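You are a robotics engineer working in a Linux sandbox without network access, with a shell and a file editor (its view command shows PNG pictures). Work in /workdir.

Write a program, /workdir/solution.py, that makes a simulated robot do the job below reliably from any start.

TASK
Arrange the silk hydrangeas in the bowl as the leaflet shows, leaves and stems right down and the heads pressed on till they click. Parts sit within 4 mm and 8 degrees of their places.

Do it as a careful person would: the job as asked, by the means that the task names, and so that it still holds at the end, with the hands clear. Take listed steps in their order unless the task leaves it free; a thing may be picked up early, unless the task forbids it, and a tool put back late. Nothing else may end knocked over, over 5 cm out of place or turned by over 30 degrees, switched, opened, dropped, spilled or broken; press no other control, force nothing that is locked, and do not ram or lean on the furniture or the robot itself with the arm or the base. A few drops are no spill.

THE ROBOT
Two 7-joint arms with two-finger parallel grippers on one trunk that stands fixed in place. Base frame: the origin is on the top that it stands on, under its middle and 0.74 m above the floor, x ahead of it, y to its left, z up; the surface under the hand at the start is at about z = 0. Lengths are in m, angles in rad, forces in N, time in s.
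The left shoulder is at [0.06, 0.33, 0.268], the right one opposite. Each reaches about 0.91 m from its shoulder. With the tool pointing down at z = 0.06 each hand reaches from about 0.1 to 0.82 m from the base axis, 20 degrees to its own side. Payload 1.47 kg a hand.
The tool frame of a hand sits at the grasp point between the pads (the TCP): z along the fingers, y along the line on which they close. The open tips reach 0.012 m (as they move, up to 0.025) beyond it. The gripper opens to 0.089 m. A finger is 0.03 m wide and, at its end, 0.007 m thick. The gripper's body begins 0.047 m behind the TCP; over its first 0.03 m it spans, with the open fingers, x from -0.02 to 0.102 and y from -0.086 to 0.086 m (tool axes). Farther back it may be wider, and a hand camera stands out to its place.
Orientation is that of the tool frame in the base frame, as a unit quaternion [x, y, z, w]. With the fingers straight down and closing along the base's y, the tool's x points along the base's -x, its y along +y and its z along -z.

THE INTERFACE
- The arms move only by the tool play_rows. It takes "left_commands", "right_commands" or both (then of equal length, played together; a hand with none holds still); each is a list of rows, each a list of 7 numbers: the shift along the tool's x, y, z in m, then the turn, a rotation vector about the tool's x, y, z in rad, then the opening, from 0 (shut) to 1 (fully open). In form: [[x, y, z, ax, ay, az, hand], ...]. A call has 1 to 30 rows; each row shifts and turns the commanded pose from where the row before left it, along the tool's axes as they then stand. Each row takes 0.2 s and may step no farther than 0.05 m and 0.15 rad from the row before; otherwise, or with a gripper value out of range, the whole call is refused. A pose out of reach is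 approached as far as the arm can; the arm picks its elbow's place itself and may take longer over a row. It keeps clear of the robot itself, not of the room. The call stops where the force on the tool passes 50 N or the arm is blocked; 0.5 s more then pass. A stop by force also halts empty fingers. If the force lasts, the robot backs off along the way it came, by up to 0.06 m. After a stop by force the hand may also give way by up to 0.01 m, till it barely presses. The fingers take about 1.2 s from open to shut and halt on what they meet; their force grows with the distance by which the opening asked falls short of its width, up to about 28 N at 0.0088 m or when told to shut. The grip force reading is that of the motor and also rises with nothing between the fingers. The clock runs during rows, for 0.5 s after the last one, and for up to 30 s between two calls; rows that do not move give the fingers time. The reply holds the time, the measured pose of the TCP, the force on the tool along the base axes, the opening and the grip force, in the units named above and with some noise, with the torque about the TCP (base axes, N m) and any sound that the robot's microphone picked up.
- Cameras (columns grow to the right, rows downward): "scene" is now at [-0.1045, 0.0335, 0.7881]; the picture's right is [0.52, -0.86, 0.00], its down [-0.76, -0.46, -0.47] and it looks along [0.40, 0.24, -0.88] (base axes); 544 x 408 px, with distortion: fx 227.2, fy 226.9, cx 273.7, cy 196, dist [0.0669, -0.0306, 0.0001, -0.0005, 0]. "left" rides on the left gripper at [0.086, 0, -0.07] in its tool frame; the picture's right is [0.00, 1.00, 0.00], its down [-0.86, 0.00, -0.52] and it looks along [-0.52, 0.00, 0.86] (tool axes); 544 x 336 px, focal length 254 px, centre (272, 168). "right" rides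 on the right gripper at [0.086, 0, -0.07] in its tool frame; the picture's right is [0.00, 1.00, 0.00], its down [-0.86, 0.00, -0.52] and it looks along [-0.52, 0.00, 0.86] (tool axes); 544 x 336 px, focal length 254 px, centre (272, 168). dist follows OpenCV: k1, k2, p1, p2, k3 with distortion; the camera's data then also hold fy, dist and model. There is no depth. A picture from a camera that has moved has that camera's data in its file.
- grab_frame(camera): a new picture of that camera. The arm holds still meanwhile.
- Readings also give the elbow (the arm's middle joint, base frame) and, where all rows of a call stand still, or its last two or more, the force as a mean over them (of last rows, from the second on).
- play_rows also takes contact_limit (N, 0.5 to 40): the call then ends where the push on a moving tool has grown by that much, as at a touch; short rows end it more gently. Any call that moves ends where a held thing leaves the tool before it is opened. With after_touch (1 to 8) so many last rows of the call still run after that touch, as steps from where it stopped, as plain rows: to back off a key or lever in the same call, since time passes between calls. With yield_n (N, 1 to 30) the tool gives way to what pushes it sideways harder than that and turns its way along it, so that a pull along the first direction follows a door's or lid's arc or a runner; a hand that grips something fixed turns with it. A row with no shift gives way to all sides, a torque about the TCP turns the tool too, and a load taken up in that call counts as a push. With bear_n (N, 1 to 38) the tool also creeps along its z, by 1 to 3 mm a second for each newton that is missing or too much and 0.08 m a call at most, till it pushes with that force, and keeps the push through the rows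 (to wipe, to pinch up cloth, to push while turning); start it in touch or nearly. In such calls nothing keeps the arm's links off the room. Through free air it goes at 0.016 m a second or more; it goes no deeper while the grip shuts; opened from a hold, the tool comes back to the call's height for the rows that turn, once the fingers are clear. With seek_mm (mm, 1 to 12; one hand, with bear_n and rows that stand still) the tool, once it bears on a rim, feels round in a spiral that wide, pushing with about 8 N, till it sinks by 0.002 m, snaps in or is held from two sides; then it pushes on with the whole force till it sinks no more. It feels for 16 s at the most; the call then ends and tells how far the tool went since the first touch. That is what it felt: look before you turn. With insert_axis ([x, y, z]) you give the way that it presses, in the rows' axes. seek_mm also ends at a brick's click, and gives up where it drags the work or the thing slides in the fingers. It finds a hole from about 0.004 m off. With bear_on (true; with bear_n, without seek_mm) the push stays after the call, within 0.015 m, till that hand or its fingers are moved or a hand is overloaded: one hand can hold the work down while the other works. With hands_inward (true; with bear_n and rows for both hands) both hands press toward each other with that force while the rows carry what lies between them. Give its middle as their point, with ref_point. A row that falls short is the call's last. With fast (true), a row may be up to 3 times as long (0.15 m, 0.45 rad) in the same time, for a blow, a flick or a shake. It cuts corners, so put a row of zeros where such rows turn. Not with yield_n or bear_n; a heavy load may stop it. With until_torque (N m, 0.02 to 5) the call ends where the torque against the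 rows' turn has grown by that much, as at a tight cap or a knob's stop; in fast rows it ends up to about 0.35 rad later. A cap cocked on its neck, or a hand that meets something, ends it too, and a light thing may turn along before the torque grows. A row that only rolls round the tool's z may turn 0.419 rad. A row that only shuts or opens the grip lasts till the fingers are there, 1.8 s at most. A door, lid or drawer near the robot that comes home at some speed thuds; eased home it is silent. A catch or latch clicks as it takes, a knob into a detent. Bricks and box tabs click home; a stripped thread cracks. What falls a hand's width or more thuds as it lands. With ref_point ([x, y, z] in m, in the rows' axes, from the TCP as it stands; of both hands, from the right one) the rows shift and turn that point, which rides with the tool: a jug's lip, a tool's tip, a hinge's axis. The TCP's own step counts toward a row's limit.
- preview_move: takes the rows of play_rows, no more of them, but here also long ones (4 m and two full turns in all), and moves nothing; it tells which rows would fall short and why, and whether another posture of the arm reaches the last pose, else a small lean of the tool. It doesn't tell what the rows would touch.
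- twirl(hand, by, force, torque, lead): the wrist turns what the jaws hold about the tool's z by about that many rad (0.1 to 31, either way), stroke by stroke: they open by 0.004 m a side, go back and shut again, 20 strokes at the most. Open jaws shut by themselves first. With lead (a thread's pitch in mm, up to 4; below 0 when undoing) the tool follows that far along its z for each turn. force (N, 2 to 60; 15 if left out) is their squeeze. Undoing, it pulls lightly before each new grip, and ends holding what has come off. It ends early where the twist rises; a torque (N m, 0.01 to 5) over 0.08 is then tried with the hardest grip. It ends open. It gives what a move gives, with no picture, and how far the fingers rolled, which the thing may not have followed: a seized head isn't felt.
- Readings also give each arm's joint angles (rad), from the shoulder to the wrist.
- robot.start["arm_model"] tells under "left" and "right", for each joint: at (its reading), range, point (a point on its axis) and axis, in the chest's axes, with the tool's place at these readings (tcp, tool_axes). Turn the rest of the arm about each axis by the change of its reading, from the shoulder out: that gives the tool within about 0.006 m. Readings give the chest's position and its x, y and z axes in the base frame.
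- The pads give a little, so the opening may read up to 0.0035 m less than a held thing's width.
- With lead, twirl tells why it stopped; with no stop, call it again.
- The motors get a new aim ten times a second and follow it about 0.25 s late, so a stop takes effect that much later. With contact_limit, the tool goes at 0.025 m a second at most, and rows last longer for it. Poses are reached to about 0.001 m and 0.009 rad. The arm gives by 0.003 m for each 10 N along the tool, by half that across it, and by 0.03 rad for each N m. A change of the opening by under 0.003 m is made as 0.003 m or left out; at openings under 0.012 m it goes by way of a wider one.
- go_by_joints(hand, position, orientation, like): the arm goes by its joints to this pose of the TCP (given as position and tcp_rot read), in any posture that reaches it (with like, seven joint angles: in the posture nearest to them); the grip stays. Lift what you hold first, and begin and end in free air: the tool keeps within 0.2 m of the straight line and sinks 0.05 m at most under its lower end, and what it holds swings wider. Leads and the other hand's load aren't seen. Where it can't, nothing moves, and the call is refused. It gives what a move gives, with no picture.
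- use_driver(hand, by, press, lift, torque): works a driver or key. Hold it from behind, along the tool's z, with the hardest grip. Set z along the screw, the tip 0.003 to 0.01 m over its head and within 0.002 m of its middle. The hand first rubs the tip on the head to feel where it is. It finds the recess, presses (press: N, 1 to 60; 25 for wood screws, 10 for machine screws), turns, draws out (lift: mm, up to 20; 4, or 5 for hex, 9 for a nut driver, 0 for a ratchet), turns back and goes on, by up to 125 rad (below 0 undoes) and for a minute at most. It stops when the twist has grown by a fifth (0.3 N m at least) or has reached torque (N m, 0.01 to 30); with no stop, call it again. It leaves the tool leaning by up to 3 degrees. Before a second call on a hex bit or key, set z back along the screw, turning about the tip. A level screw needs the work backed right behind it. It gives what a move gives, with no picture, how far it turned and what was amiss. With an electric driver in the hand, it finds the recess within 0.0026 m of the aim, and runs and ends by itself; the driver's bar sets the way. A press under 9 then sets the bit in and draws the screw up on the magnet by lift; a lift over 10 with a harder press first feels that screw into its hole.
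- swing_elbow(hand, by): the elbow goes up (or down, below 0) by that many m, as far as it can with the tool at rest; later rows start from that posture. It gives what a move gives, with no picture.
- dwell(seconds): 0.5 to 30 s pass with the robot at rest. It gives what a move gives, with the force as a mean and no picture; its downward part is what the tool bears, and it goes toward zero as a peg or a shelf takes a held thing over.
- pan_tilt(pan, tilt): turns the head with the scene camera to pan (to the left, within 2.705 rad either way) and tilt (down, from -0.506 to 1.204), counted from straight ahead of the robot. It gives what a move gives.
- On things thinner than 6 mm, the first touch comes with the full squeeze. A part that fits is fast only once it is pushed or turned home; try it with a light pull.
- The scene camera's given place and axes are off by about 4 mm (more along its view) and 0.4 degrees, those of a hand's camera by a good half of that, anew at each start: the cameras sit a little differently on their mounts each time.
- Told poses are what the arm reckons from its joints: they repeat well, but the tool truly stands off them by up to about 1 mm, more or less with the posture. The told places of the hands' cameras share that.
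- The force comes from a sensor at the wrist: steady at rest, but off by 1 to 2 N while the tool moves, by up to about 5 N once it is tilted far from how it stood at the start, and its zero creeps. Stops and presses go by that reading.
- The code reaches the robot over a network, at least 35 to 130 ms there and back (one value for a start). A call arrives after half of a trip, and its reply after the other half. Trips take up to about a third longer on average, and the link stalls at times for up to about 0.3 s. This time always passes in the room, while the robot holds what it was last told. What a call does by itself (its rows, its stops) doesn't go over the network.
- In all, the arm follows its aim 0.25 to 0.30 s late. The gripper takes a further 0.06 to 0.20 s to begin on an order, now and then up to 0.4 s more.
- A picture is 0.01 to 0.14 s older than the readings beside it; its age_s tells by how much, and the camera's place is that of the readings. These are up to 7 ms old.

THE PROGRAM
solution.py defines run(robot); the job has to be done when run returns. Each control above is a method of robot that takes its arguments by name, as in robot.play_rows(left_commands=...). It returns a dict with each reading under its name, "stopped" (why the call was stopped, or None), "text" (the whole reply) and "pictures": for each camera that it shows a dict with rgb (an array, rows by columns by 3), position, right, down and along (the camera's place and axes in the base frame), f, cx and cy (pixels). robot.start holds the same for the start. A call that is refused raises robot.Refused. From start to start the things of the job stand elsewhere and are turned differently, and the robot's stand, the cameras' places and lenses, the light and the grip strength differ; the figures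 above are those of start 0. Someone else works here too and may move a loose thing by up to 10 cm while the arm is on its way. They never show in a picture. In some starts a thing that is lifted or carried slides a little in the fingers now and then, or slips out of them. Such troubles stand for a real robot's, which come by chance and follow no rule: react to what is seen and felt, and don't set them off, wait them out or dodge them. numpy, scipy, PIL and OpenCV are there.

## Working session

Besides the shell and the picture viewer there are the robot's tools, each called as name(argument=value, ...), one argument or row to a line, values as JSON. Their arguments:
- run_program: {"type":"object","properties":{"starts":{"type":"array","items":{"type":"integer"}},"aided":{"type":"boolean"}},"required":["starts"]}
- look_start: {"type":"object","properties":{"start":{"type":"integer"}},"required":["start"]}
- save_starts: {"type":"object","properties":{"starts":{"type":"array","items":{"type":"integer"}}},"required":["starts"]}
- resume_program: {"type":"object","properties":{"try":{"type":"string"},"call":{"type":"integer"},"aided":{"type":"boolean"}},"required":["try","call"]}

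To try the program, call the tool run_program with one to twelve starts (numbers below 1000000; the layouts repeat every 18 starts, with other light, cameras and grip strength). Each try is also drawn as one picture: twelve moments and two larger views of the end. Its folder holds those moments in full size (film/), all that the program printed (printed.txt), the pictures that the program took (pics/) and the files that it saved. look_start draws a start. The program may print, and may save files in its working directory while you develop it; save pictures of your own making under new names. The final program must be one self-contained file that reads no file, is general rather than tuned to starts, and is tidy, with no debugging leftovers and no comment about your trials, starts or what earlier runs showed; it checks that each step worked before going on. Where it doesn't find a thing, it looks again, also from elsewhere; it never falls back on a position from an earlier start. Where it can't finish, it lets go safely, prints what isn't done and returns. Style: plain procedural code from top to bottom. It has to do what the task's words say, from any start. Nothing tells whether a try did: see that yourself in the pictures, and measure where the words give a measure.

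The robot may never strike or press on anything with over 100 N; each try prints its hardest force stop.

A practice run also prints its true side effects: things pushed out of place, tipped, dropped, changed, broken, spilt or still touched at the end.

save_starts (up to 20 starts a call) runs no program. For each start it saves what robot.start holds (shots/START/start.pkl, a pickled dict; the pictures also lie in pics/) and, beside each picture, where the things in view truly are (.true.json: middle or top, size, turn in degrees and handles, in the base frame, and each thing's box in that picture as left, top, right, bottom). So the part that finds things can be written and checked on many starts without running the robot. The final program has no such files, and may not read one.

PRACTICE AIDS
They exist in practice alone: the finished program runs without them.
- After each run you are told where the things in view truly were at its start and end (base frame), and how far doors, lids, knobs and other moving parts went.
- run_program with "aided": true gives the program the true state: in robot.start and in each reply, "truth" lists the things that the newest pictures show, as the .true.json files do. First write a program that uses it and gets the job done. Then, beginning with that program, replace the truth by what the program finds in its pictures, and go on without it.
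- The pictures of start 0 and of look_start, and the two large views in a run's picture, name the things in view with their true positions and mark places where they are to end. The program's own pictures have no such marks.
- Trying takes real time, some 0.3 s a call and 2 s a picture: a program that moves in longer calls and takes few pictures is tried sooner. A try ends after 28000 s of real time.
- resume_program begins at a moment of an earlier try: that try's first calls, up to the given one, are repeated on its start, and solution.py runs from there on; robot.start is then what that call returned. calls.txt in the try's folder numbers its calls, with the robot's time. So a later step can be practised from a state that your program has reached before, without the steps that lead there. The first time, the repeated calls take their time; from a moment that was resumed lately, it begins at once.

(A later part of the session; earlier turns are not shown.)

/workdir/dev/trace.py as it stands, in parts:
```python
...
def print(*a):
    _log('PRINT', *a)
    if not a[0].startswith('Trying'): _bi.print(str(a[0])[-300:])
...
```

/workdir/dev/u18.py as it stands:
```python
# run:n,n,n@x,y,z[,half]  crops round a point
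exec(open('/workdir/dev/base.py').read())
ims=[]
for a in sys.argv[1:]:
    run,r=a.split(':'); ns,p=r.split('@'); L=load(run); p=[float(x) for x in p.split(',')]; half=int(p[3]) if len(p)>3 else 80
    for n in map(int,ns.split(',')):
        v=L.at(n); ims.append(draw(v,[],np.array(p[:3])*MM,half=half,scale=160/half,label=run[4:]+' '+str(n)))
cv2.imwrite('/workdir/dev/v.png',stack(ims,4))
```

run_program(
  starts=[126,127,128,129,131,133,134,135,137,139,140,142],
  aided=true,
)

```text
start 126: the program ran to its end; ended at 582 s after 391 calls; force stops 0; side effects: none; picture: runs/020_start126/film.png
truly, at the start (base frame, m): hydrangea leaf middle [0.407, 0.05, 0.027], turned -1.0 degrees; hydrangea leaf middle [0.373, -0.032, 0.038], turned -180.0 degrees; hydrangea leaf middle [0.373, -0.096, 0.038], turned -180.0 degrees; hydrangea leaf middle [0.261, 0.032, 0.038], turned -180.0 degrees; hydrangea leaf middle [0.261, -0.032, 0.038], turned -180.0 degrees; hydrangea leaf middle [0.244, -0.133, 0.019], turned 30.0 degrees; long stem middle [0.402, 0.098, 0.07], turned -90.0 degrees; short stem middle [0.222, 0.098, 0.052], turned -90.0 degrees; short stem middle [0.252, 0.098, 0.052], turned -90.0 degrees; short stem middle [0.282, 0.098, 0.052], turned -90.0 degrees; short stem middle [0.312, 0.098, 0.052], turned -90.0 degrees; short stem middle [0.342, 0.098, 0.052], turned -90.0 degrees; short stem middle [0.372, 0.098, 0.052], turned -90.0 degrees; pink hydrangea head middle [0.322, 0.583, 0.049], turned -90.0 degrees; white hydrangea head middle [0.242, 0.663, 0.049], turned -90.0 degrees; blue hydrangea head middle [0.402, 0.583, 0.049], turned -90.0 degrees
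truly, at the end (base frame, m): hydrangea leaf middle [0.399, 0.347, 0.074], turned 30.0 degrees; hydrangea leaf middle [0.297, 0.406, 0.074], turned 90.0 degrees; hydrangea leaf middle [0.297, 0.171, 0.074], turned -90.0 degrees; hydrangea leaf middle [0.195, 0.347, 0.074], turned 150.0 degrees; hydrangea leaf middle [0.195, 0.229, 0.074], turned -150.0 degrees; hydrangea leaf middle [0.399, 0.229, 0.074], turned -30.0 degrees; long stem middle [0.402, 0.098, 0.07], turned -90.0 degrees; short stem middle [0.222, 0.098, 0.052], turned -90.0 degrees; short stem middle [0.252, 0.098, 0.052], turned -90.0 degrees; short stem middle [0.282, 0.098, 0.052], turned -90.0 degrees; short stem middle [0.312, 0.098, 0.052], turned -90.0 degrees; short stem middle [0.342, 0.099, 0.052], turned -90.0 degrees; short stem middle [0.372, 0.098, 0.052], turned -90.0 degrees; pink hydrangea head middle [0.322, 0.583, 0.049], turned -90.0 degrees; white hydrangea head middle [0.242, 0.663, 0.049], turned -90.0 degrees; blue hydrangea head middle [0.402, 0.583, 0.049], turned -90.0 degrees
Giving up: leaves done.
The arrangement is complete.

start 127: the program ran to its end; ended at 954 s after 616 calls; force stops 0; side effects: none; picture: runs/020_start127/film.png
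truly, at the start (base frame, m): hydrangea leaf middle [0.373, 0.032, 0.038], turned -180.0 degrees; hydrangea leaf middle [0.373, -0.032, 0.038], turned -180.0 degrees; hydrangea leaf middle [0.373, -0.096, 0.038], turned -180.0 degrees; hydrangea leaf middle [0.261, 0.032, 0.038], turned -180.0 degrees; hydrangea leaf middle [0.261, -0.032, 0.038], turned -180.0 degrees; hydrangea leaf middle [0.261, -0.096, 0.038], turned -180.0 degrees; long stem middle [0.402, 0.098, 0.07], turned -90.0 degrees; short stem middle [0.372, 0.098, 0.052], turned -90.0 degrees; pink hydrangea head middle [0.322, 0.583, 0.049], turned -90.0 degrees; white hydrangea head middle [0.242, 0.663, 0.049], turned -90.0 degrees; blue hydrangea head middle [0.402, 0.583, 0.049], turned -90.0 degrees; white hydrangea head middle [0.322, 0.663, 0.049], turned -90.0 degrees; blue hydrangea head middle [0.242, 0.503, 0.049], turned -90.0 degrees; white hydrangea head middle [0.322, 0.503, 0.049], turned -90.0 degrees; blue hydrangea head middle [0.242, 0.583, 0.049], turned -90.0 degrees; purple face cloth middle [0.606, -0.021, 0.027], its own corners [[0.63, 0.092, 0.003], [0.665, -0.027, 0.005], [0.569, -0.134, 0.003], [0.666, 0.002, 0.039]], 22% lying open
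truly, at the end (base frame, m): hydrangea leaf middle [0.195, 0.347, 0.074], turned 150.0 degrees; hydrangea leaf middle [0.195, 0.229, 0.074], turned -150.0 degrees; hydrangea leaf middle [0.297, 0.171, 0.074], turned -90.0 degrees; hydrangea leaf middle [0.399, 0.347, 0.074], turned 30.0 degrees; hydrangea leaf middle [0.297, -0.027, 0.023], turned -133.0 degrees; hydrangea leaf middle [0.297, 0.406, 0.074], turned 90.0 degrees; long stem middle [0.402, 0.098, 0.07], turned -90.0 degrees; short stem middle [0.222, 0.098, 0.052], turned -90.0 degrees; short stem middle [0.252, 0.098, 0.052], turned -90.0 degrees; short stem middle [0.282, 0.098, 0.052], turned -90.0 degrees; short stem middle [0.312, 0.098, 0.052], turned -90.0 degrees; short stem middle [0.342, 0.098, 0.052], turned -90.0 degrees; short stem middle [0.372, 0.098, 0.052], turned -90.0 degrees; pink hydrangea head middle [0.322, 0.583, 0.049], turned -90.0 degrees; white hydrangea head middle [0.242, 0.663, 0.049], turned -90.0 degrees; blue hydrangea head middle [0.402, 0.583, 0.049], turned -90.0 degrees
Giving up: there were too many failed attempts.
Not in place: leaf, long stem, short stem, short stem, short stem, short stem, short stem, short stem, white head, white head, white head, blue head, blue head, blue head, pink head.

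start 128: the program ran to its end; ended at 657 s after 432 calls; force stops 0; side effects: none; picture: runs/020_start128/film.png
truly, at the start (base frame, m): hydrangea leaf middle [0.373, 0.032, 0.038], turned 180.0 degrees; hydrangea leaf middle [0.373, -0.032, 0.038], turned 180.0 degrees; hydrangea leaf middle [0.373, -0.096, 0.038], turned 180.0 degrees; hydrangea leaf middle [0.261, 0.032, 0.038], turned 180.0 degrees; hydrangea leaf middle [0.261, -0.032, 0.038], turned 180.0 degrees; hydrangea leaf middle [0.261, -0.096, 0.038], turned 180.0 degrees; long stem middle [0.402, 0.098, 0.07], turned -90.0 degrees; short stem middle [0.372, 0.098, 0.052], turned -90.0 degrees; pink hydrangea head middle [0.322, 0.583, 0.049], turned -90.0 degrees; blue hydrangea head middle [0.402, 0.583, 0.049], turned -90.0 degrees; white hydrangea head middle [0.322, 0.663, 0.049], turned -90.0 degrees; white hydrangea head middle [0.322, 0.503, 0.049], turned -90.0 degrees; purple face cloth middle [0.606, -0.021, 0.027], its own corners [[0.63, 0.092, 0.003], [0.665, -0.027, 0.005], [0.569, -0.134, 0.003], [0.666, 0.001, 0.039]], 22% lying open; leaflet middle [0.63, 0.348, 0.133], turned -90.0 degrees; flower bowl middle [0.297, 0.288, 0.046], turned -90.0 degrees; flower work board middle [0.357, 0.288, 0.019], turned -90.0 degrees
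truly, at the end (base frame, m): hydrangea leaf middle [0.328, 0.121, 0.037], turned -145.0 degrees; hydrangea leaf middle [0.297, 0.406, 0.074], turned 90.0 degrees; hydrangea leaf middle [0.297, 0.17, 0.074], turned -90.0 degrees; hydrangea leaf middle [0.399, 0.347, 0.074], turned 30.0 degrees; hydrangea leaf middle [0.195, 0.229, 0.074], turned -150.0 degrees; long stem middle [0.402, 0.098, 0.07], turned -90.0 degrees; short stem middle [0.222, 0.098, 0.052], turned -90.0 degrees; short stem middle [0.252, 0.098, 0.052], turned -90.0 degrees; pink hydrangea head middle [0.322, 0.583, 0.049], turned -90.0 degrees; blue hydrangea head middle [0.402, 0.583, 0.049], turned -90.0 degrees; white hydrangea head middle [0.322, 0.663, 0.049], turned -90.0 degrees; white hydrangea head middle [0.322, 0.503, 0.049], turned -90.0 degrees; blue sleep shorts middle [0.307, -0.344, 0.032], its own corners (two of the hem, then the upper outer ends) [[0.355, -0.384, 0.001], [0.335, -0.274, 0.001], [0.358, -0.257, 0.026], [0.398, -0.387, 0.005]], the middle of its top edge [0.315, -0.259, 0.045], 19% lying open; shipping label middle [0.24, -0.585, 0.075], turned -90.0 degrees; label feeder middle [0.266, -0.585, 0.038], turned -90.0 degrees; folded cream shorts middle [0.576, -0.34, 0.024], turned -89.0 degrees
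Giving up: no loose leaf was found.
Not in place: leaf, long stem, short stem, short stem, short stem, short stem, short stem, short stem, white head, white head, white head, blue head, blue head, blue head, pink head.

start 129: the program ran to its end; ended at 706 s after 469 calls; force stops 0; side effects: none; picture: runs/020_start129/film.png
truly, at the start (base frame, m): hydrangea leaf middle [0.373, 0.032, 0.038], turned -180.0 degrees; hydrangea leaf middle [0.373, -0.032, 0.038], turned -180.0 degrees; hydrangea leaf middle [0.373, -0.096, 0.038], turned -180.0 degrees; hydrangea leaf middle [0.261, 0.032, 0.038], turned -180.0 degrees; hydrangea leaf middle [0.261, -0.032, 0.038], turned -180.0 degrees; hydrangea leaf middle [0.261, -0.096, 0.038], turned -180.0 degrees; long stem middle [0.402, 0.098, 0.07], turned -90.0 degrees; short stem middle [0.312, 0.098, 0.052], turned -90.0 degrees; short stem middle [0.342, 0.098, 0.052], turned -90.0 degrees; short stem middle [0.372, 0.098, 0.052], turned -90.0 degrees; pink hydrangea head middle [0.322, 0.583, 0.049], turned -90.0 degrees; white hydrangea head middle [0.242, 0.663, 0.049], turned -90.0 degrees; blue hydrangea head middle [0.402, 0.583, 0.049], turned -90.0 degrees; white hydrangea head middle [0.322, 0.663, 0.049], turned -90.0 degrees; blue hydrangea head middle [0.242, 0.503, 0.049], turned -90.0 degrees; white hydrangea head middle [0.322, 0.503, 0.049], turned -90.0 degrees
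truly, at the end (base frame, m): hydrangea leaf middle [0.399, 0.347, 0.074], turned 30.0 degrees; hydrangea leaf middle [0.195, 0.229, 0.074], turned -150.0 degrees; hydrangea leaf middle [0.297, 0.171, 0.074], turned -90.0 degrees; hydrangea leaf middle [0.195, 0.347, 0.074], turned 150.0 degrees; hydrangea leaf middle [0.262, 0.09, 0.036], turned -176.0 degrees; hydrangea leaf middle [0.297, 0.406, 0.074], turned 90.0 degrees; long stem middle [0.4, 0.1, 0.07], turned -90.0 degrees; short stem middle [0.222, 0.098, 0.052], turned -89.0 degrees; short stem middle [0.252, 0.098, 0.052], turned -90.0 degrees; short stem middle [0.283, 0.098, 0.052], turned -90.0 degrees; short stem middle [0.312, 0.098, 0.052], turned -90.0 degrees; short stem middle [0.342, 0.098, 0.052], turned -90.0 degrees; short stem middle [0.372, 0.098, 0.052], turned -90.0 degrees; pink hydrangea head middle [0.322, 0.583, 0.049], turned -90.0 degrees; white hydrangea head middle [0.242, 0.663, 0.049], turned -90.0 degrees; blue hydrangea head middle [0.402, 0.583, 0.049], turned -90.0 degrees
Giving up: there were too many failed attempts.
Not in place: leaf, long stem, short stem, short stem, short stem, short stem, short stem, short stem, white head, white head, white head, blue head, blue head, blue head, pink head.

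start 131: the program ran to its end; ended at 672 s after 416 calls; force stops 0; side effects: none; picture: runs/020_start131/film.png
truly, at the start (base frame, m): hydrangea leaf middle [0.47, 0.058, 0.016], turned 169.0 degrees; hydrangea leaf middle [0.373, -0.032, 0.038], turned 180.0 degrees; hydrangea leaf middle [0.373, -0.096, 0.038], turned 180.0 degrees; hydrangea leaf middle [0.261, 0.032, 0.038], turned 180.0 degrees; hydrangea leaf middle [0.261, -0.032, 0.038], turned 180.0 degrees; hydrangea leaf middle [0.261, -0.096, 0.038], turned 180.0 degrees; long stem middle [0.402, 0.098, 0.07], turned -90.0 degrees; short stem middle [0.372, 0.098, 0.052], turned -90.0 degrees; pink hydrangea head middle [0.322, 0.583, 0.049], turned -90.0 degrees; blue hydrangea head middle [0.402, 0.583, 0.049], turned -90.0 degrees; white hydrangea head middle [0.322, 0.663, 0.049], turned -90.0 degrees; blue hydrangea head middle [0.242, 0.503, 0.049], turned -90.0 degrees; white hydrangea head middle [0.322, 0.503, 0.049], turned -90.0 degrees; purple face cloth middle [0.606, -0.021, 0.027], its own corners [[0.63, 0.092, 0.003], [0.665, -0.027, 0.005], [0.569, -0.134, 0.003], [0.666, 0.001, 0.039]], 22% lying open; flower bowl middle [0.297, 0.288, 0.046], turned -90.0 degrees; leaflet middle [0.629, 0.371, 0.133], turned -89.0 degrees
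truly, at the end (base frame, m): hydrangea leaf middle [0.399, 0.347, 0.074], turned 30.0 degrees; hydrangea leaf middle [0.297, 0.406, 0.074], turned 90.0 degrees; hydrangea leaf middle [0.297, 0.171, 0.074], turned -90.0 degrees; hydrangea leaf middle [0.195, 0.347, 0.074], turned 150.0 degrees; hydrangea leaf middle [0.195, 0.229, 0.074], turned -150.0 degrees; hydrangea leaf middle [0.228, 0.172, 0.036], turned -126.0 degrees; long stem middle [0.402, 0.098, 0.07], turned -90.0 degrees; short stem middle [0.222, 0.098, 0.052], turned -91.0 degrees; short stem middle [0.252, 0.098, 0.052], turned -90.0 degrees; short stem middle [0.282, 0.098, 0.052], turned -90.0 degrees; short stem middle [0.312, 0.098, 0.052], turned -90.0 degrees; short stem middle [0.342, 0.098, 0.052], turned -90.0 degrees; short stem middle [0.372, 0.098, 0.052], turned -90.0 degrees; pink hydrangea head middle [0.322, 0.583, 0.049], turned -90.0 degrees; white hydrangea head middle [0.242, 0.663, 0.049], turned -90.0 degrees; blue hydrangea head middle [0.402, 0.583, 0.049], turned -90.0 degrees
Giving up: there were too many failed attempts.
Not in place: leaf, long stem, short stem, short stem, short stem, short stem, short stem, short stem, white head, white head, white head, blue head, blue head, blue head, pink head.

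start 133: the program ran to its end; ended at 609 s after 415 calls; force stops 0; side effects: hy leaf3 is still touched; picture: runs/020_start133/film.png
truly, at the start (base frame, m): hydrangea leaf middle [0.373, 0.032, 0.038], turned -180.0 degrees; hydrangea leaf middle [0.373, -0.032, 0.038], turned -180.0 degrees; hydrangea leaf middle [0.372, -0.179, 0.022], turned -31.0 degrees; hydrangea leaf middle [0.261, 0.032, 0.038], turned -180.0 degrees; hydrangea leaf middle [0.261, -0.032, 0.038], turned -180.0 degrees; hydrangea leaf middle [0.261, -0.096, 0.038], turned -180.0 degrees; long stem middle [0.402, 0.098, 0.07], turned -90.0 degrees; short stem middle [0.222, 0.098, 0.052], turned -90.0 degrees; short stem middle [0.252, 0.098, 0.052], turned -90.0 degrees; short stem middle [0.282, 0.098, 0.052], turned -90.0 degrees; short stem middle [0.312, 0.098, 0.052], turned -90.0 degrees; short stem middle [0.342, 0.098, 0.052], turned -90.0 degrees; short stem middle [0.372, 0.098, 0.052], turned -90.0 degrees; pink hydrangea head middle [0.322, 0.583, 0.049], turned -90.0 degrees; blue hydrangea head middle [0.402, 0.583, 0.049], turned -90.0 degrees; white hydrangea head middle [0.322, 0.663, 0.049], turned -90.0 degrees
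truly, at the end (base frame, m): hydrangea leaf middle [0.297, 0.406, 0.074], turned 90.0 degrees; hydrangea leaf middle [0.195, 0.229, 0.074], turned -150.0 degrees; hydrangea leaf middle [0.297, 0.171, 0.074], turned -90.0 degrees; hydrangea leaf middle [0.405, -0.088, 0.218], turned 14.0 degrees; hydrangea leaf middle [0.195, 0.347, 0.074], turned 150.0 degrees; hydrangea leaf middle [0.356, 0.313, 0.086], turned -5.0 degrees; long stem middle [0.402, 0.098, 0.07], turned -90.0 degrees; short stem middle [0.222, 0.098, 0.052], turned -90.0 degrees; short stem middle [0.252, 0.098, 0.052], turned -90.0 degrees; short stem middle [0.282, 0.098, 0.052], turned -90.0 degrees; short stem middle [0.312, 0.098, 0.052], turned -90.0 degrees; short stem middle [0.342, 0.098, 0.052], turned -90.0 degrees; short stem middle [0.372, 0.098, 0.052], turned -90.0 degrees; blue hydrangea head middle [0.402, 0.583, 0.049], turned -90.0 degrees; white hydrangea head middle [0.322, 0.503, 0.049], turned -90.0 degrees; purple face cloth middle [0.606, -0.021, 0.027], its own corners [[0.63, 0.092, 0.003], [0.665, -0.027, 0.005], [0.569, -0.134, 0.003], [0.666, 0.002, 0.039]], 22% lying open
Giving up: there were too many failed attempts.
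Could not withdraw: the right hand cannot reach that far.
Not in place: leaf, leaf, long stem, short stem, short stem, short stem, short stem, short stem, short stem, white head, white head, white head, blue head, blue head, blue head, pink head.

start 134: the program ran to its end; ended at 478 s after 325 calls; force stops 0; side effects: none; picture: runs/020_start134/film.png
truly, at the start (base frame, m): hydrangea leaf middle [0.48, 0.016, 0.016], turned -160.0 degrees; hydrangea leaf middle [0.373, -0.032, 0.038], turned -180.0 degrees; hydrangea leaf middle [0.373, -0.096, 0.038], turned -180.0 degrees; hydrangea leaf middle [0.261, 0.032, 0.038], turned -180.0 degrees; hydrangea leaf middle [0.261, -0.032, 0.038], turned -180.0 degrees; hydrangea leaf middle [0.218, -0.123, 0.009], turned 141.0 degrees; long stem middle [0.402, 0.098, 0.07], turned -90.0 degrees; short stem middle [0.222, 0.098, 0.052], turned -90.0 degrees; short stem middle [0.252, 0.098, 0.052], turned -90.0 degrees; short stem middle [0.282, 0.098, 0.052], turned -90.0 degrees; short stem middle [0.312, 0.098, 0.052], turned -90.0 degrees; short stem middle [0.342, 0.098, 0.052], turned -90.0 degrees; short stem middle [0.372, 0.098, 0.052], turned -90.0 degrees; pink hydrangea head middle [0.322, 0.583, 0.049], turned -90.0 degrees; blue hydrangea head middle [0.402, 0.583, 0.049], turned -90.0 degrees; white hydrangea head middle [0.322, 0.663, 0.049], turned -90.0 degrees
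truly, at the end (base frame, m): hydrangea leaf middle [0.195, 0.346, 0.074], turned 150.0 degrees; hydrangea leaf middle [0.297, 0.171, 0.074], turned -90.0 degrees; hydrangea leaf middle [0.297, 0.406, 0.074], turned 90.0 degrees; hydrangea leaf middle [0.195, 0.229, 0.074], turned -150.0 degrees; hydrangea leaf middle [0.399, 0.347, 0.074], turned 30.0 degrees; hydrangea leaf middle [0.399, 0.23, 0.074], turned -30.0 degrees; long stem middle [0.402, 0.098, 0.07], turned -90.0 degrees; short stem middle [0.222, 0.098, 0.052], turned -90.0 degrees; short stem middle [0.252, 0.098, 0.052], turned -90.0 degrees; short stem middle [0.282, 0.098, 0.052], turned -90.0 degrees; short stem middle [0.312, 0.098, 0.052], turned -90.0 degrees; short stem middle [0.342, 0.098, 0.052], turned -90.0 degrees; short stem middle [0.372, 0.098, 0.052], turned -90.0 degrees; pink hydrangea head middle [0.322, 0.583, 0.049], turned -90.0 degrees; white hydrangea head middle [0.242, 0.663, 0.049], turned -90.0 degrees; blue hydrangea head middle [0.402, 0.583, 0.049], turned -90.0 degrees
Giving up: leaves done.
The arrangement is complete.

start 135: the program ran to its end; ended at 675 s after 451 calls; force stops 0; side effects: none; picture: runs/020_start135/film.png
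truly, at the start (base frame, m): hydrangea leaf middle [0.373, 0.032, 0.038], turned -180.0 degrees; hydrangea leaf middle [0.5, -0.026, 0.016], turned 60.0 degrees; hydrangea leaf middle [0.373, -0.096, 0.038], turned -180.0 degrees; hydrangea leaf middle [0.261, 0.032, 0.038], turned -180.0 degrees; hydrangea leaf middle [0.261, -0.032, 0.038], turned -180.0 degrees; hydrangea leaf middle [0.261, -0.096, 0.038], turned -180.0 degrees; long stem middle [0.402, 0.098, 0.07], turned -90.0 degrees; short stem middle [0.222, 0.098, 0.052], turned -90.0 degrees; short stem middle [0.252, 0.098, 0.052], turned -90.0 degrees; short stem middle [0.282, 0.098, 0.052], turned -90.0 degrees; short stem middle [0.312, 0.098, 0.052], turned -90.0 degrees; short stem middle [0.342, 0.098, 0.052], turned -90.0 degrees; short stem middle [0.372, 0.098, 0.052], turned -90.0 degrees; pink hydrangea head middle [0.322, 0.583, 0.049], turned -90.0 degrees; white hydrangea head middle [0.242, 0.663, 0.049], turned -90.0 degrees; blue hydrangea head middle [0.402, 0.583, 0.049], turned -90.0 degrees
truly, at the end (base frame, m): hydrangea leaf middle [0.195, 0.229, 0.074], turned -150.0 degrees; hydrangea leaf middle [0.399, 0.347, 0.074], turned 30.0 degrees; hydrangea leaf middle [0.297, 0.406, 0.074], turned 90.0 degrees; hydrangea leaf middle [0.195, 0.347, 0.074], turned 150.0 degrees; hydrangea leaf middle [0.297, 0.171, 0.074], turned -90.0 degrees; hydrangea leaf middle [0.399, 0.23, 0.074], turned -30.0 degrees; long stem middle [0.402, 0.098, 0.07], turned -90.0 degrees; short stem middle [0.222, 0.098, 0.052], turned -90.0 degrees; short stem middle [0.252, 0.098, 0.052], turned -90.0 degrees; short stem middle [0.282, 0.098, 0.052], turned -90.0 degrees; short stem middle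 [0.312, 0.098, 0.052], turned -90.0 degrees; short stem middle [0.342, 0.098, 0.052], turned -90.0 degrees; short stem middle [0.372, 0.098, 0.052], turned -90.0 degrees; pink hydrangea head middle [0.322, 0.583, 0.049], turned -90.0 degrees; white hydrangea head middle [0.242, 0.663, 0.049], turned -90.0 degrees; blue hydrangea head middle [0.402, 0.583, 0.049], turned -90.0 degrees
Giving up: leaves done.
The arrangement is complete.

start 137: the program ran to its end; ended at 790 s after 488 calls; force stops 0; side effects: none; picture: runs/020_start137/film.png
truly, at the start (base frame, m): hydrangea leaf middle [0.373, 0.032, 0.038], turned -180.0 degrees; hydrangea leaf middle [0.477, 0.003, 0.016], turned -174.0 degrees; hydrangea leaf middle [0.373, -0.096, 0.038], turned -180.0 degrees; hydrangea leaf middle [0.261, 0.032, 0.038], turned -180.0 degrees; hydrangea leaf middle [0.261, -0.032, 0.038], turned -180.0 degrees; hydrangea leaf middle [0.261, -0.096, 0.038], turned -180.0 degrees; long stem middle [0.402, 0.098, 0.07], turned -90.0 degrees; short stem middle [0.312, 0.098, 0.052], turned -90.0 degrees; short stem middle [0.342, 0.098, 0.052], turned -90.0 degrees; short stem middle [0.372, 0.098, 0.052], turned -90.0 degrees; pink hydrangea head middle [0.322, 0.583, 0.049], turned -90.0 degrees; blue hydrangea head middle [0.402, 0.583, 0.049], turned -90.0 degrees; white hydrangea head middle [0.322, 0.663, 0.049], turned -90.0 degrees; white hydrangea head middle [0.322, 0.503, 0.049], turned -90.0 degrees; flower bowl middle [0.297, 0.288, 0.046], turned -90.0 degrees; leaflet middle [0.63, 0.358, 0.133], turned -91.0 degrees
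truly, at the end (base frame, m): hydrangea leaf middle [0.195, 0.229, 0.074], turned -150.0 degrees; hydrangea leaf middle [0.195, 0.347, 0.074], turned 150.0 degrees; hydrangea leaf middle [0.399, 0.347, 0.074], turned 30.0 degrees; hydrangea leaf middle [0.297, 0.406, 0.074], turned 90.0 degrees; hydrangea leaf middle [0.287, 0.136, 0.034], turned 133.0 degrees; hydrangea leaf middle [0.297, 0.171, 0.074], turned -90.0 degrees; long stem middle [0.402, 0.098, 0.07], turned -90.0 degrees; short stem middle [0.222, 0.098, 0.052], turned -90.0 degrees; short stem middle [0.252, 0.098, 0.052], turned -90.0 degrees; short stem middle [0.282, 0.098, 0.052], turned -90.0 degrees; short stem middle [0.312, 0.098, 0.052], turned -90.0 degrees; short stem middle [0.342, 0.098, 0.052], turned -90.0 degrees; short stem middle [0.372, 0.098, 0.052], turned -90.0 degrees; pink hydrangea head middle [0.322, 0.583, 0.049], turned -90.0 degrees; white hydrangea head middle [0.242, 0.663, 0.049], turned -90.0 degrees; blue hydrangea head middle [0.402, 0.583, 0.049], turned -90.0 degrees
Giving up: there were too many failed attempts.
Not in place: leaf, long stem, short stem, short stem, short stem, short stem, short stem, short stem, white head, white head, white head, blue head, blue head, blue head, pink head.

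start 139: the program ran to its end; ended at 964 s after 617 calls; force stops 0; side effects: none; picture: runs/020_start139/film.png
truly, at the start (base frame, m): hydrangea leaf middle [0.373, 0.032, 0.038], turned -180.0 degrees; hydrangea leaf middle [0.373, -0.032, 0.038], turned -180.0 degrees; hydrangea leaf middle [0.373, -0.096, 0.038], turned -180.0 degrees; hydrangea leaf middle [0.261, 0.032, 0.038], turned -180.0 degrees; hydrangea leaf middle [0.261, -0.032, 0.038], turned -180.0 degrees; hydrangea leaf middle [0.251, -0.115, 0.023], turned -7.0 degrees; long stem middle [0.402, 0.098, 0.07], turned -90.0 degrees; short stem middle [0.222, 0.098, 0.052], turned -90.0 degrees; short stem middle [0.252, 0.098, 0.052], turned -90.0 degrees; short stem middle [0.282, 0.098, 0.052], turned -90.0 degrees; short stem middle [0.312, 0.098, 0.052], turned -90.0 degrees; short stem middle [0.342, 0.098, 0.052], turned -90.0 degrees; short stem middle [0.372, 0.098, 0.052], turned -90.0 degrees; pink hydrangea head middle [0.322, 0.583, 0.049], turned -90.0 degrees; white hydrangea head middle [0.242, 0.663, 0.049], turned -90.0 degrees; blue hydrangea head middle [0.402, 0.583, 0.049], turned -90.0 degrees
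truly, at the end (base frame, m): hydrangea leaf middle [0.195, 0.346, 0.074], turned 150.0 degrees; hydrangea leaf middle [0.195, 0.229, 0.074], turned -150.0 degrees; hydrangea leaf middle [0.399, 0.346, 0.074], turned 30.0 degrees; hydrangea leaf middle [0.297, 0.17, 0.074], turned -90.0 degrees; hydrangea leaf middle [0.303, -0.013, 0.023], turned -124.0 degrees; hydrangea leaf middle [0.297, 0.406, 0.074], turned 90.0 degrees; long stem middle [0.402, 0.098, 0.07], turned -90.0 degrees; short stem middle [0.222, 0.098, 0.052], turned -90.0 degrees; short stem middle [0.251, 0.098, 0.052], turned -89.0 degrees; short stem middle [0.282, 0.098, 0.052], turned -90.0 degrees; short stem middle [0.312, 0.098, 0.052], turned -90.0 degrees; short stem middle [0.342, 0.098, 0.052], turned -90.0 degrees; short stem middle [0.372, 0.098, 0.052], turned -90.0 degrees; pink hydrangea head middle [0.322, 0.583, 0.049], turned -90.0 degrees; white hydrangea head middle [0.242, 0.663, 0.049], turned -90.0 degrees; blue hydrangea head middle [0.402, 0.583, 0.049], turned -90.0 degrees
Giving up: there were too many failed attempts.
Not in place: leaf, long stem, short stem, short stem, short stem, short stem, short stem, short stem, white head, white head, white head, blue head, blue head, blue head, pink head.

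start 140: the program ran to its end; ended at 963 s after 600 calls; force stops 0; side effects: none; picture: runs/020_start140/film.png
truly, at the start (base frame, m): hydrangea leaf middle [0.373, 0.032, 0.038], turned 180.0 degrees; hydrangea leaf middle [0.373, -0.032, 0.038], turned 180.0 degrees; hydrangea leaf middle [0.373, -0.096, 0.038], turned 180.0 degrees; hydrangea leaf middle [0.261, 0.032, 0.038], turned 180.0 degrees; hydrangea leaf middle [0.261, -0.032, 0.038], turned 180.0 degrees; hydrangea leaf middle [0.261, -0.096, 0.038], turned 180.0 degrees; long stem middle [0.402, 0.098, 0.07], turned -90.0 degrees; short stem middle [0.222, 0.098, 0.052], turned -90.0 degrees; short stem middle [0.252, 0.098, 0.052], turned -90.0 degrees; short stem middle [0.282, 0.098, 0.052], turned -90.0 degrees; short stem middle [0.312, 0.098, 0.052], turned -90.0 degrees; short stem middle [0.342, 0.098, 0.052], turned -90.0 degrees; short stem middle [0.372, 0.098, 0.052], turned -90.0 degrees; pink hydrangea head middle [0.322, 0.583, 0.049], turned -90.0 degrees; blue hydrangea head middle [0.402, 0.583, 0.049], turned -90.0 degrees; white hydrangea head middle [0.322, 0.663, 0.049], turned -90.0 degrees
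truly, at the end (base frame, m): hydrangea leaf middle [0.195, 0.346, 0.074], turned 150.0 degrees; hydrangea leaf middle [0.297, 0.406, 0.074], turned 90.0 degrees; hydrangea leaf middle [0.399, 0.229, 0.074], turned -30.0 degrees; hydrangea leaf middle [0.196, 0.229, 0.074], turned -150.0 degrees; hydrangea leaf middle [0.399, 0.347, 0.074], turned 30.0 degrees; hydrangea leaf middle [0.298, 0.171, 0.074], turned -90.0 degrees; long stem middle [0.401, 0.1, 0.07], turned -89.0 degrees; short stem middle [0.222, 0.098, 0.052], turned -90.0 degrees; short stem middle [0.252, 0.098, 0.052], turned -90.0 degrees; short stem middle [0.283, 0.098, 0.052], turned -80.0 degrees; short stem middle [0.312, 0.098, 0.052], turned -90.0 degrees; short stem middle [0.342, 0.098, 0.052], turned -90.0 degrees; short stem middle [0.372, 0.098, 0.052], turned -90.0 degrees; pink hydrangea head middle [0.322, 0.583, 0.049], turned -90.0 degrees; white hydrangea head middle [0.242, 0.663, 0.049], turned -90.0 degrees; blue hydrangea head middle [0.402, 0.583, 0.049], turned -90.0 degrees
Giving up: leaves done.
The arrangement is complete.

start 142: the program ran to its end; ended at 1056 s after 628 calls; force stops 0; side effects: none; picture: runs/020_start142/film.png
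truly, at the start (base frame, m): hydrangea leaf middle [0.373, 0.032, 0.038], turned 180.0 degrees; hydrangea leaf middle [0.373, -0.032, 0.038], turned 180.0 degrees; hydrangea leaf middle [0.373, -0.096, 0.038], turned 180.0 degrees; hydrangea leaf middle [0.261, 0.032, 0.038], turned 180.0 degrees; hydrangea leaf middle [0.261, -0.032, 0.038], turned 180.0 degrees; hydrangea leaf middle [0.261, -0.096, 0.038], turned 180.0 degrees; long stem middle [0.402, 0.098, 0.07], turned -90.0 degrees; short stem middle [0.222, 0.098, 0.052], turned -90.0 degrees; short stem middle [0.252, 0.098, 0.052], turned -90.0 degrees; short stem middle [0.282, 0.098, 0.052], turned -90.0 degrees; short stem middle [0.312, 0.098, 0.052], turned -90.0 degrees; short stem middle [0.342, 0.098, 0.052], turned -90.0 degrees; short stem middle [0.372, 0.098, 0.052], turned -90.0 degrees; pink hydrangea head middle [0.322, 0.583, 0.049], turned -90.0 degrees; blue hydrangea head middle [0.402, 0.583, 0.049], turned -90.0 degrees; white hydrangea head middle [0.322, 0.663, 0.049], turned -90.0 degrees
truly, at the end (base frame, m): hydrangea leaf middle [0.195, 0.346, 0.074], turned 150.0 degrees; hydrangea leaf middle [0.196, 0.229, 0.074], turned -150.0 degrees; hydrangea leaf middle [0.297, 0.17, 0.074], turned -90.0 degrees; hydrangea leaf middle [0.29, 0.013, 0.023], turned 146.0 degrees; hydrangea leaf middle [0.399, 0.347, 0.074], turned 30.0 degrees; hydrangea leaf middle [0.297, 0.406, 0.074], turned 90.0 degrees; long stem middle [0.402, 0.098, 0.07], turned -90.0 degrees; short stem middle [0.222, 0.098, 0.052], turned -90.0 degrees; short stem middle [0.252, 0.098, 0.052], turned -90.0 degrees; short stem middle [0.282, 0.098, 0.052], turned -90.0 degrees; short stem middle [0.312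, 0.098, 0.052], turned -90.0 degrees; short stem middle [0.342, 0.098, 0.052], turned -90.0 degrees; short stem middle [0.372, 0.098, 0.052], turned -90.0 degrees; pink hydrangea head middle [0.322, 0.583, 0.049], turned -90.0 degrees; white hydrangea head middle [0.242, 0.663, 0.049], turned -90.0 degrees; blue hydrangea head middle [0.402, 0.583, 0.049], turned -90.0 degrees
Giving up: there were too many failed attempts.
Not in place: leaf, long stem, short stem, short stem, short stem, short stem, short stem, short stem, white head, white head, white head, blue head, blue head, blue head, pink head.
```

```bash
cd /workdir; cp -r src /tmp/src_020
cat > dev/u33.py <<'E'
import sys,glob,re,collections
for s in sys.argv[2:]:
    f=f'/workdir/runs/{sys.argv[1]}_start{s}/out.txt'; C=collections.OrderedDict(); pick=None; last=''
    for l in open(f):
        r=l[7:].strip()
        if r.startswith('PICK'): pick=re.sub(r', \[.*\]','',r[10:]); info=''; where=re.findall(r'\[.*\]',r)
        elif r.startswith('play pick_up'): info+=' short %s'%r.split('[')[1].split()[2]
        elif r.startswith('close'): info+=' '+' '.join(r.split()[2:4])
        elif r.startswith('refit pick_up') and ' 1 ' in r[:24]: n=r.split()[2]
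        elif r.startswith('PRINT Trying') and 'slipped' not in r and 'shifted in the f' not in r:
            k=(pick,r[20:60]); C.setdefault(k,[]).append((l[:6].strip(),n,where,info))
    print('==',s)
    for k,v in C.items(): print('  ',len(v),*k,*v[-1])
E
python3 dev/u33.py 020 126 127 128 129 131 133 134 135 137 139 140 142 | cut -c1-170
```

```text
== 126
== 127
   2 ('right', 28, 0, 'tilt 5') the left hand cannot get there. 341.4 v53 ['[409.0, -179.0, 6.0]']  True 10.9 True 10.9
   3 ('left', 1, 20, 'tilt 19') the leaf was not gripped. 736.6 v126 ['[292.0, -19.0, 32.0]']  short -8.3
   3 ('right', 5, 0, 'tilt 52') the leaf was not gripped. 879.4 v146 ['[292.0, -19.0, 32.0]']  short -26.9
   3 ('right', 4, 0, 'tilt 52') the leaf was not gripped. 917.6 v154 ['[292.0, -19.0, 32.0]']  short -26.2
   2 ('left', 5, -20, 'tilt 35') the leaf was not gripped. 771.9 v131 ['[292.0, -19.0, 32.0]']  short -16.4
   2 ('left', 4, 20, 'tilt 35') the leaf was not gripped. 846.5 v141 ['[292.0, -19.0, 32.0]']  short -17.3
   2 ('left', 92, 20, 'tilt 29') the leaf was not gripped. 949.6 v159 ['[292.0, -19.0, 32.0]']  short -11.8
   1 ('left', 93, -20, 'tilt 29') the leaf was not gripped. 810.6 v136 ['[292.0, -19.0, 32.0]']  short -11.5
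== 128
   1 ('left', 92, 20, 'tilt 35') the leaf is no longer where it was. 228.7 v44 ['[316.0, 149.0, 31.0]'] 
   1 ('left', 3, 0, 'tilt 42') the leaf was not gripped. 263.0 v49 ['[321.0, 165.0, 31.0]']  False 0.0
   1 ('right', 5, -20, 'tilt 13') the leaf was not gripped. 297.4 v54 ['[309.0, 136.0, 35.0]']  short -18.9
== 129
   1 ('right', 5, 0, 'tilt 45') the leaf was not gripped. 261.9 v50 ['[405.0, 44.0, 32.0]']  short -16.4
   16 None there is no way to take the leaf. 704.1 v60 [] 
== 131
   1 ('left', 71, 0, 'tilt 41') the leaf was not gripped. 309.4 v59 ['[231.0, 172.0, 21.0]']  short -6.1
   16 None there is no way to take the leaf. 663.1 v77 [] 
== 133
   2 ('left', 0, 0, 'tilt 38') the leaf was not gripped. 321.9 v60 ['[285.0, 60.0, 34.0]']  short -13.8
   1 ('left', 92, 0, 'tilt 41') the leaf was not gripped. 353.1 v65 ['[285.0, 60.0, 34.0]']  short -19.6
   1 ('left', 1, 20, 'tilt 10') the leaf was not gripped. 439.8 v86 ['[281.0, 37.0, 36.0]']  short -10.
   11 ('right', 22, 10, 'tilt 12') the right hand cannot reach that far. 609.0 v102 ['[267.0, 342.0, 81.0]']  True 11.6
== 134
== 135
   1 ('right', 5, 0, 'tilt 45') the leaf was not gripped. 303.9 v61 ['[286.0, 35.0, 32.0]']  short -15.2
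   1 ('right', 4, 0, 'tilt 45') the leaf was not gripped. 393.8 v79 ['[286.0, 35.0, 31.0]']  short -15.5
   1 ('right', 9, -20, 'tilt 46') the right hand cannot reach that far. 408.5 v79 ['[286.0, 35.0, 31.0]'] 
   1 ('right', 12, 20, 'tilt 45') the right hand cannot get there. 415.9 v79 ['[286.0, 35.0, 31.0]'] 
   1 ('left', 5, 0, 'tilt 45') the leaf was not gripped. 432.4 v84 ['[286.0, 35.0, 31.0]']  short -16.3
   1 ('left', 4, 0, 'tilt 45') the leaf was not gripped. 476.1 v92 ['[286.0, 35.0, 31.0]']  short -15.7
   1 ('left', 9, -20, 'tilt 45') the leaf was not gripped. 519.7 v97 ['[286.0, 35.0, 31.0]']  short -4.3 False 6.5
== 137
   12 None there is no way to take the leaf. 784.3 v88 [] 
   1 ('right', 25, 0, 'tilt 1') the leaf in the right hand could not be  465.1 v78 ['[254.0, -51.0, 21.0]']  True 4.0
   1 ('right', 37, 0, 'tilt 3') the left hand cannot get there. 537.3 v88 ['[402.0, -147.0, 16.0]']  True 4.0 True 10.8
== 139
   4 ('left', 1, 20, 'tilt 18') the leaf was not gripped. 881.2 v156 ['[296.0, -7.0, 32.0]']  short -7.9
   3 ('right', 5, 0, 'tilt 53') the leaf was not gripped. 822.2 v146 ['[296.0, -7.0, 33.0]']  short -26.4
   3 ('right', 4, 0, 'tilt 53') the leaf was not gripped. 848.7 v151 ['[296.0, -7.0, 33.0]']  short -26.6
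   3 ('left', 5, -20, 'tilt 36') the leaf was not gripped. 921.9 v164 ['[296.0, -7.0, 32.0]']  short -14.8
   2 ('left', 4, 20, 'tilt 36') the leaf was not gripped. 790.9 v141 ['[296.0, -7.0, 33.0]']  short -14.9
   1 ('left', 4, 20, 'tilt 35') the leaf was not gripped. 959.0 v169 ['[296.0, -7.0, 33.0]']  short -14.7
== 140
   5 ('left', 93, 10, 'tilt 54') the leaf was not gripped. 779.2 v159 ['[348.0, 248.0, 75.0]']  short -25.6
   1 None there is no way to take the leaf. 459.8 v82 [] 
   5 ('left', 93, 10, 'tilt 53') the leaf was not gripped. 742.8 v151 ['[348.0, 248.0, 76.0]']  short -30.1
   1 ('right', 23, 0, 'tilt 1') the left hand cannot get there. 903.5 v172 ['[436.0, 246.0, 19.0]']  True 10.8 short 22.3 True 10.8
== 142
   3 ('left', 0, 0, 'tilt 41') the leaf was not gripped. 968.9 v151 ['[286.0, 5.0, 37.0]']  short -14.3
   3 ('left', 92, -20, 'tilt 30') the leaf was not gripped. 889.0 v141 ['[286.0, 5.0, 37.0]']  short -6.7
   2 ('left', 93, 20, 'tilt 29') the leaf was not gripped. 813.2 v131 ['[286.0, 5.0, 37.0]']  short -5.9
   3 ('left', 0, 0, 'tilt 42') the leaf was not gripped. 852.1 v136 ['[286.0, 5.0, 37.0]']  short -15.
   3 ('left', 93, 20, 'tilt 30') the leaf was not gripped. 1052.9 v164 ['[286.0, 4.0, 37.0]']  short -6.5
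   2 ('left', 92, -20, 'tilt 29') the leaf was not gripped. 1016.3 v159 ['[286.0, 4.0, 37.0]']  short -7.4
```

```bash
cd /workdir; python3 dev/u18.py 020_start127:124,126@292,-19,32,70 020_start142:149,151@286,5,37,70 020_start128:49,54@315,145,31,90 020_start129:58,60@262,90,30,90 020_start131:74,77@230,172,30,90 020_start137:86,92@287,136,30,100; awk '$1>=540 && $1<=612' runs/020_start133/out.txt | cut -c1-170 | uniq -f1 | head -24
```

```text
 544.7    hold inspect v114 3 0.69 [ 0.1  0.1 -0.3  0.2 -0.4  0. ] ERR [-0.3 -0.3 -0.7] tilt 169.1/169
 544.7 HANDOVER right
 544.7 SET_DOWN right
 544.7 PRINT Trying again: the right hand cannot reach that far.
 553.2 CHECK_BOWL v118 [297.5 288.3  73.2] 0.07 []
 561.2    hold inspect v120 3 0.71 [ 0.   0.2  0.2  0.2  0.1 -0.4] ERR [-0.2 -1.1 -0.8] tilt 168.9/169
 561.2 HANDOVER right
 561.2 SET_DOWN right
 561.2 PRINT Trying again: the right hand cannot reach that far.
 567.1    hold inspect v123 3 0.71 [-0.4 -0.1  0.4 -0.4 -0.2 -0.5] ERR [-0.6 -0.8 -1.4] tilt 169.2/169
 567.1 HANDOVER right
 567.1 SET_DOWN right
 567.1 PRINT Trying again: the right hand cannot reach that far.
 573.0    hold inspect v126 3 0.67 [ 0.1  0.1 -0.4  0.4  0.4  0. ] ERR [-0.4 -0.7 -0.7] tilt 168.7/169
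 573.0 HANDOVER right
 573.0 SET_DOWN right
 573.0 PRINT Trying again: the right hand cannot reach that far.
 579.2    hold inspect v129 3 0.71 [ 0.2 -0.  -0.2  0.  -0.4 -0.1] ERR [-0.3 -0.6 -0.8] tilt 169.1/169
 579.2 HANDOVER right
 579.2 SET_DOWN right
 579.2 PRINT Trying again: the right hand cannot reach that far.
 585.0    hold inspect v132 3 0.73 [-0.2  0.1  0.5  0.1  0.1 -0.2] ERR [-0.4 -0.5 -1.2] tilt 169.0/169
 585.0 HANDOVER right
 585.0 SET_DOWN right
```

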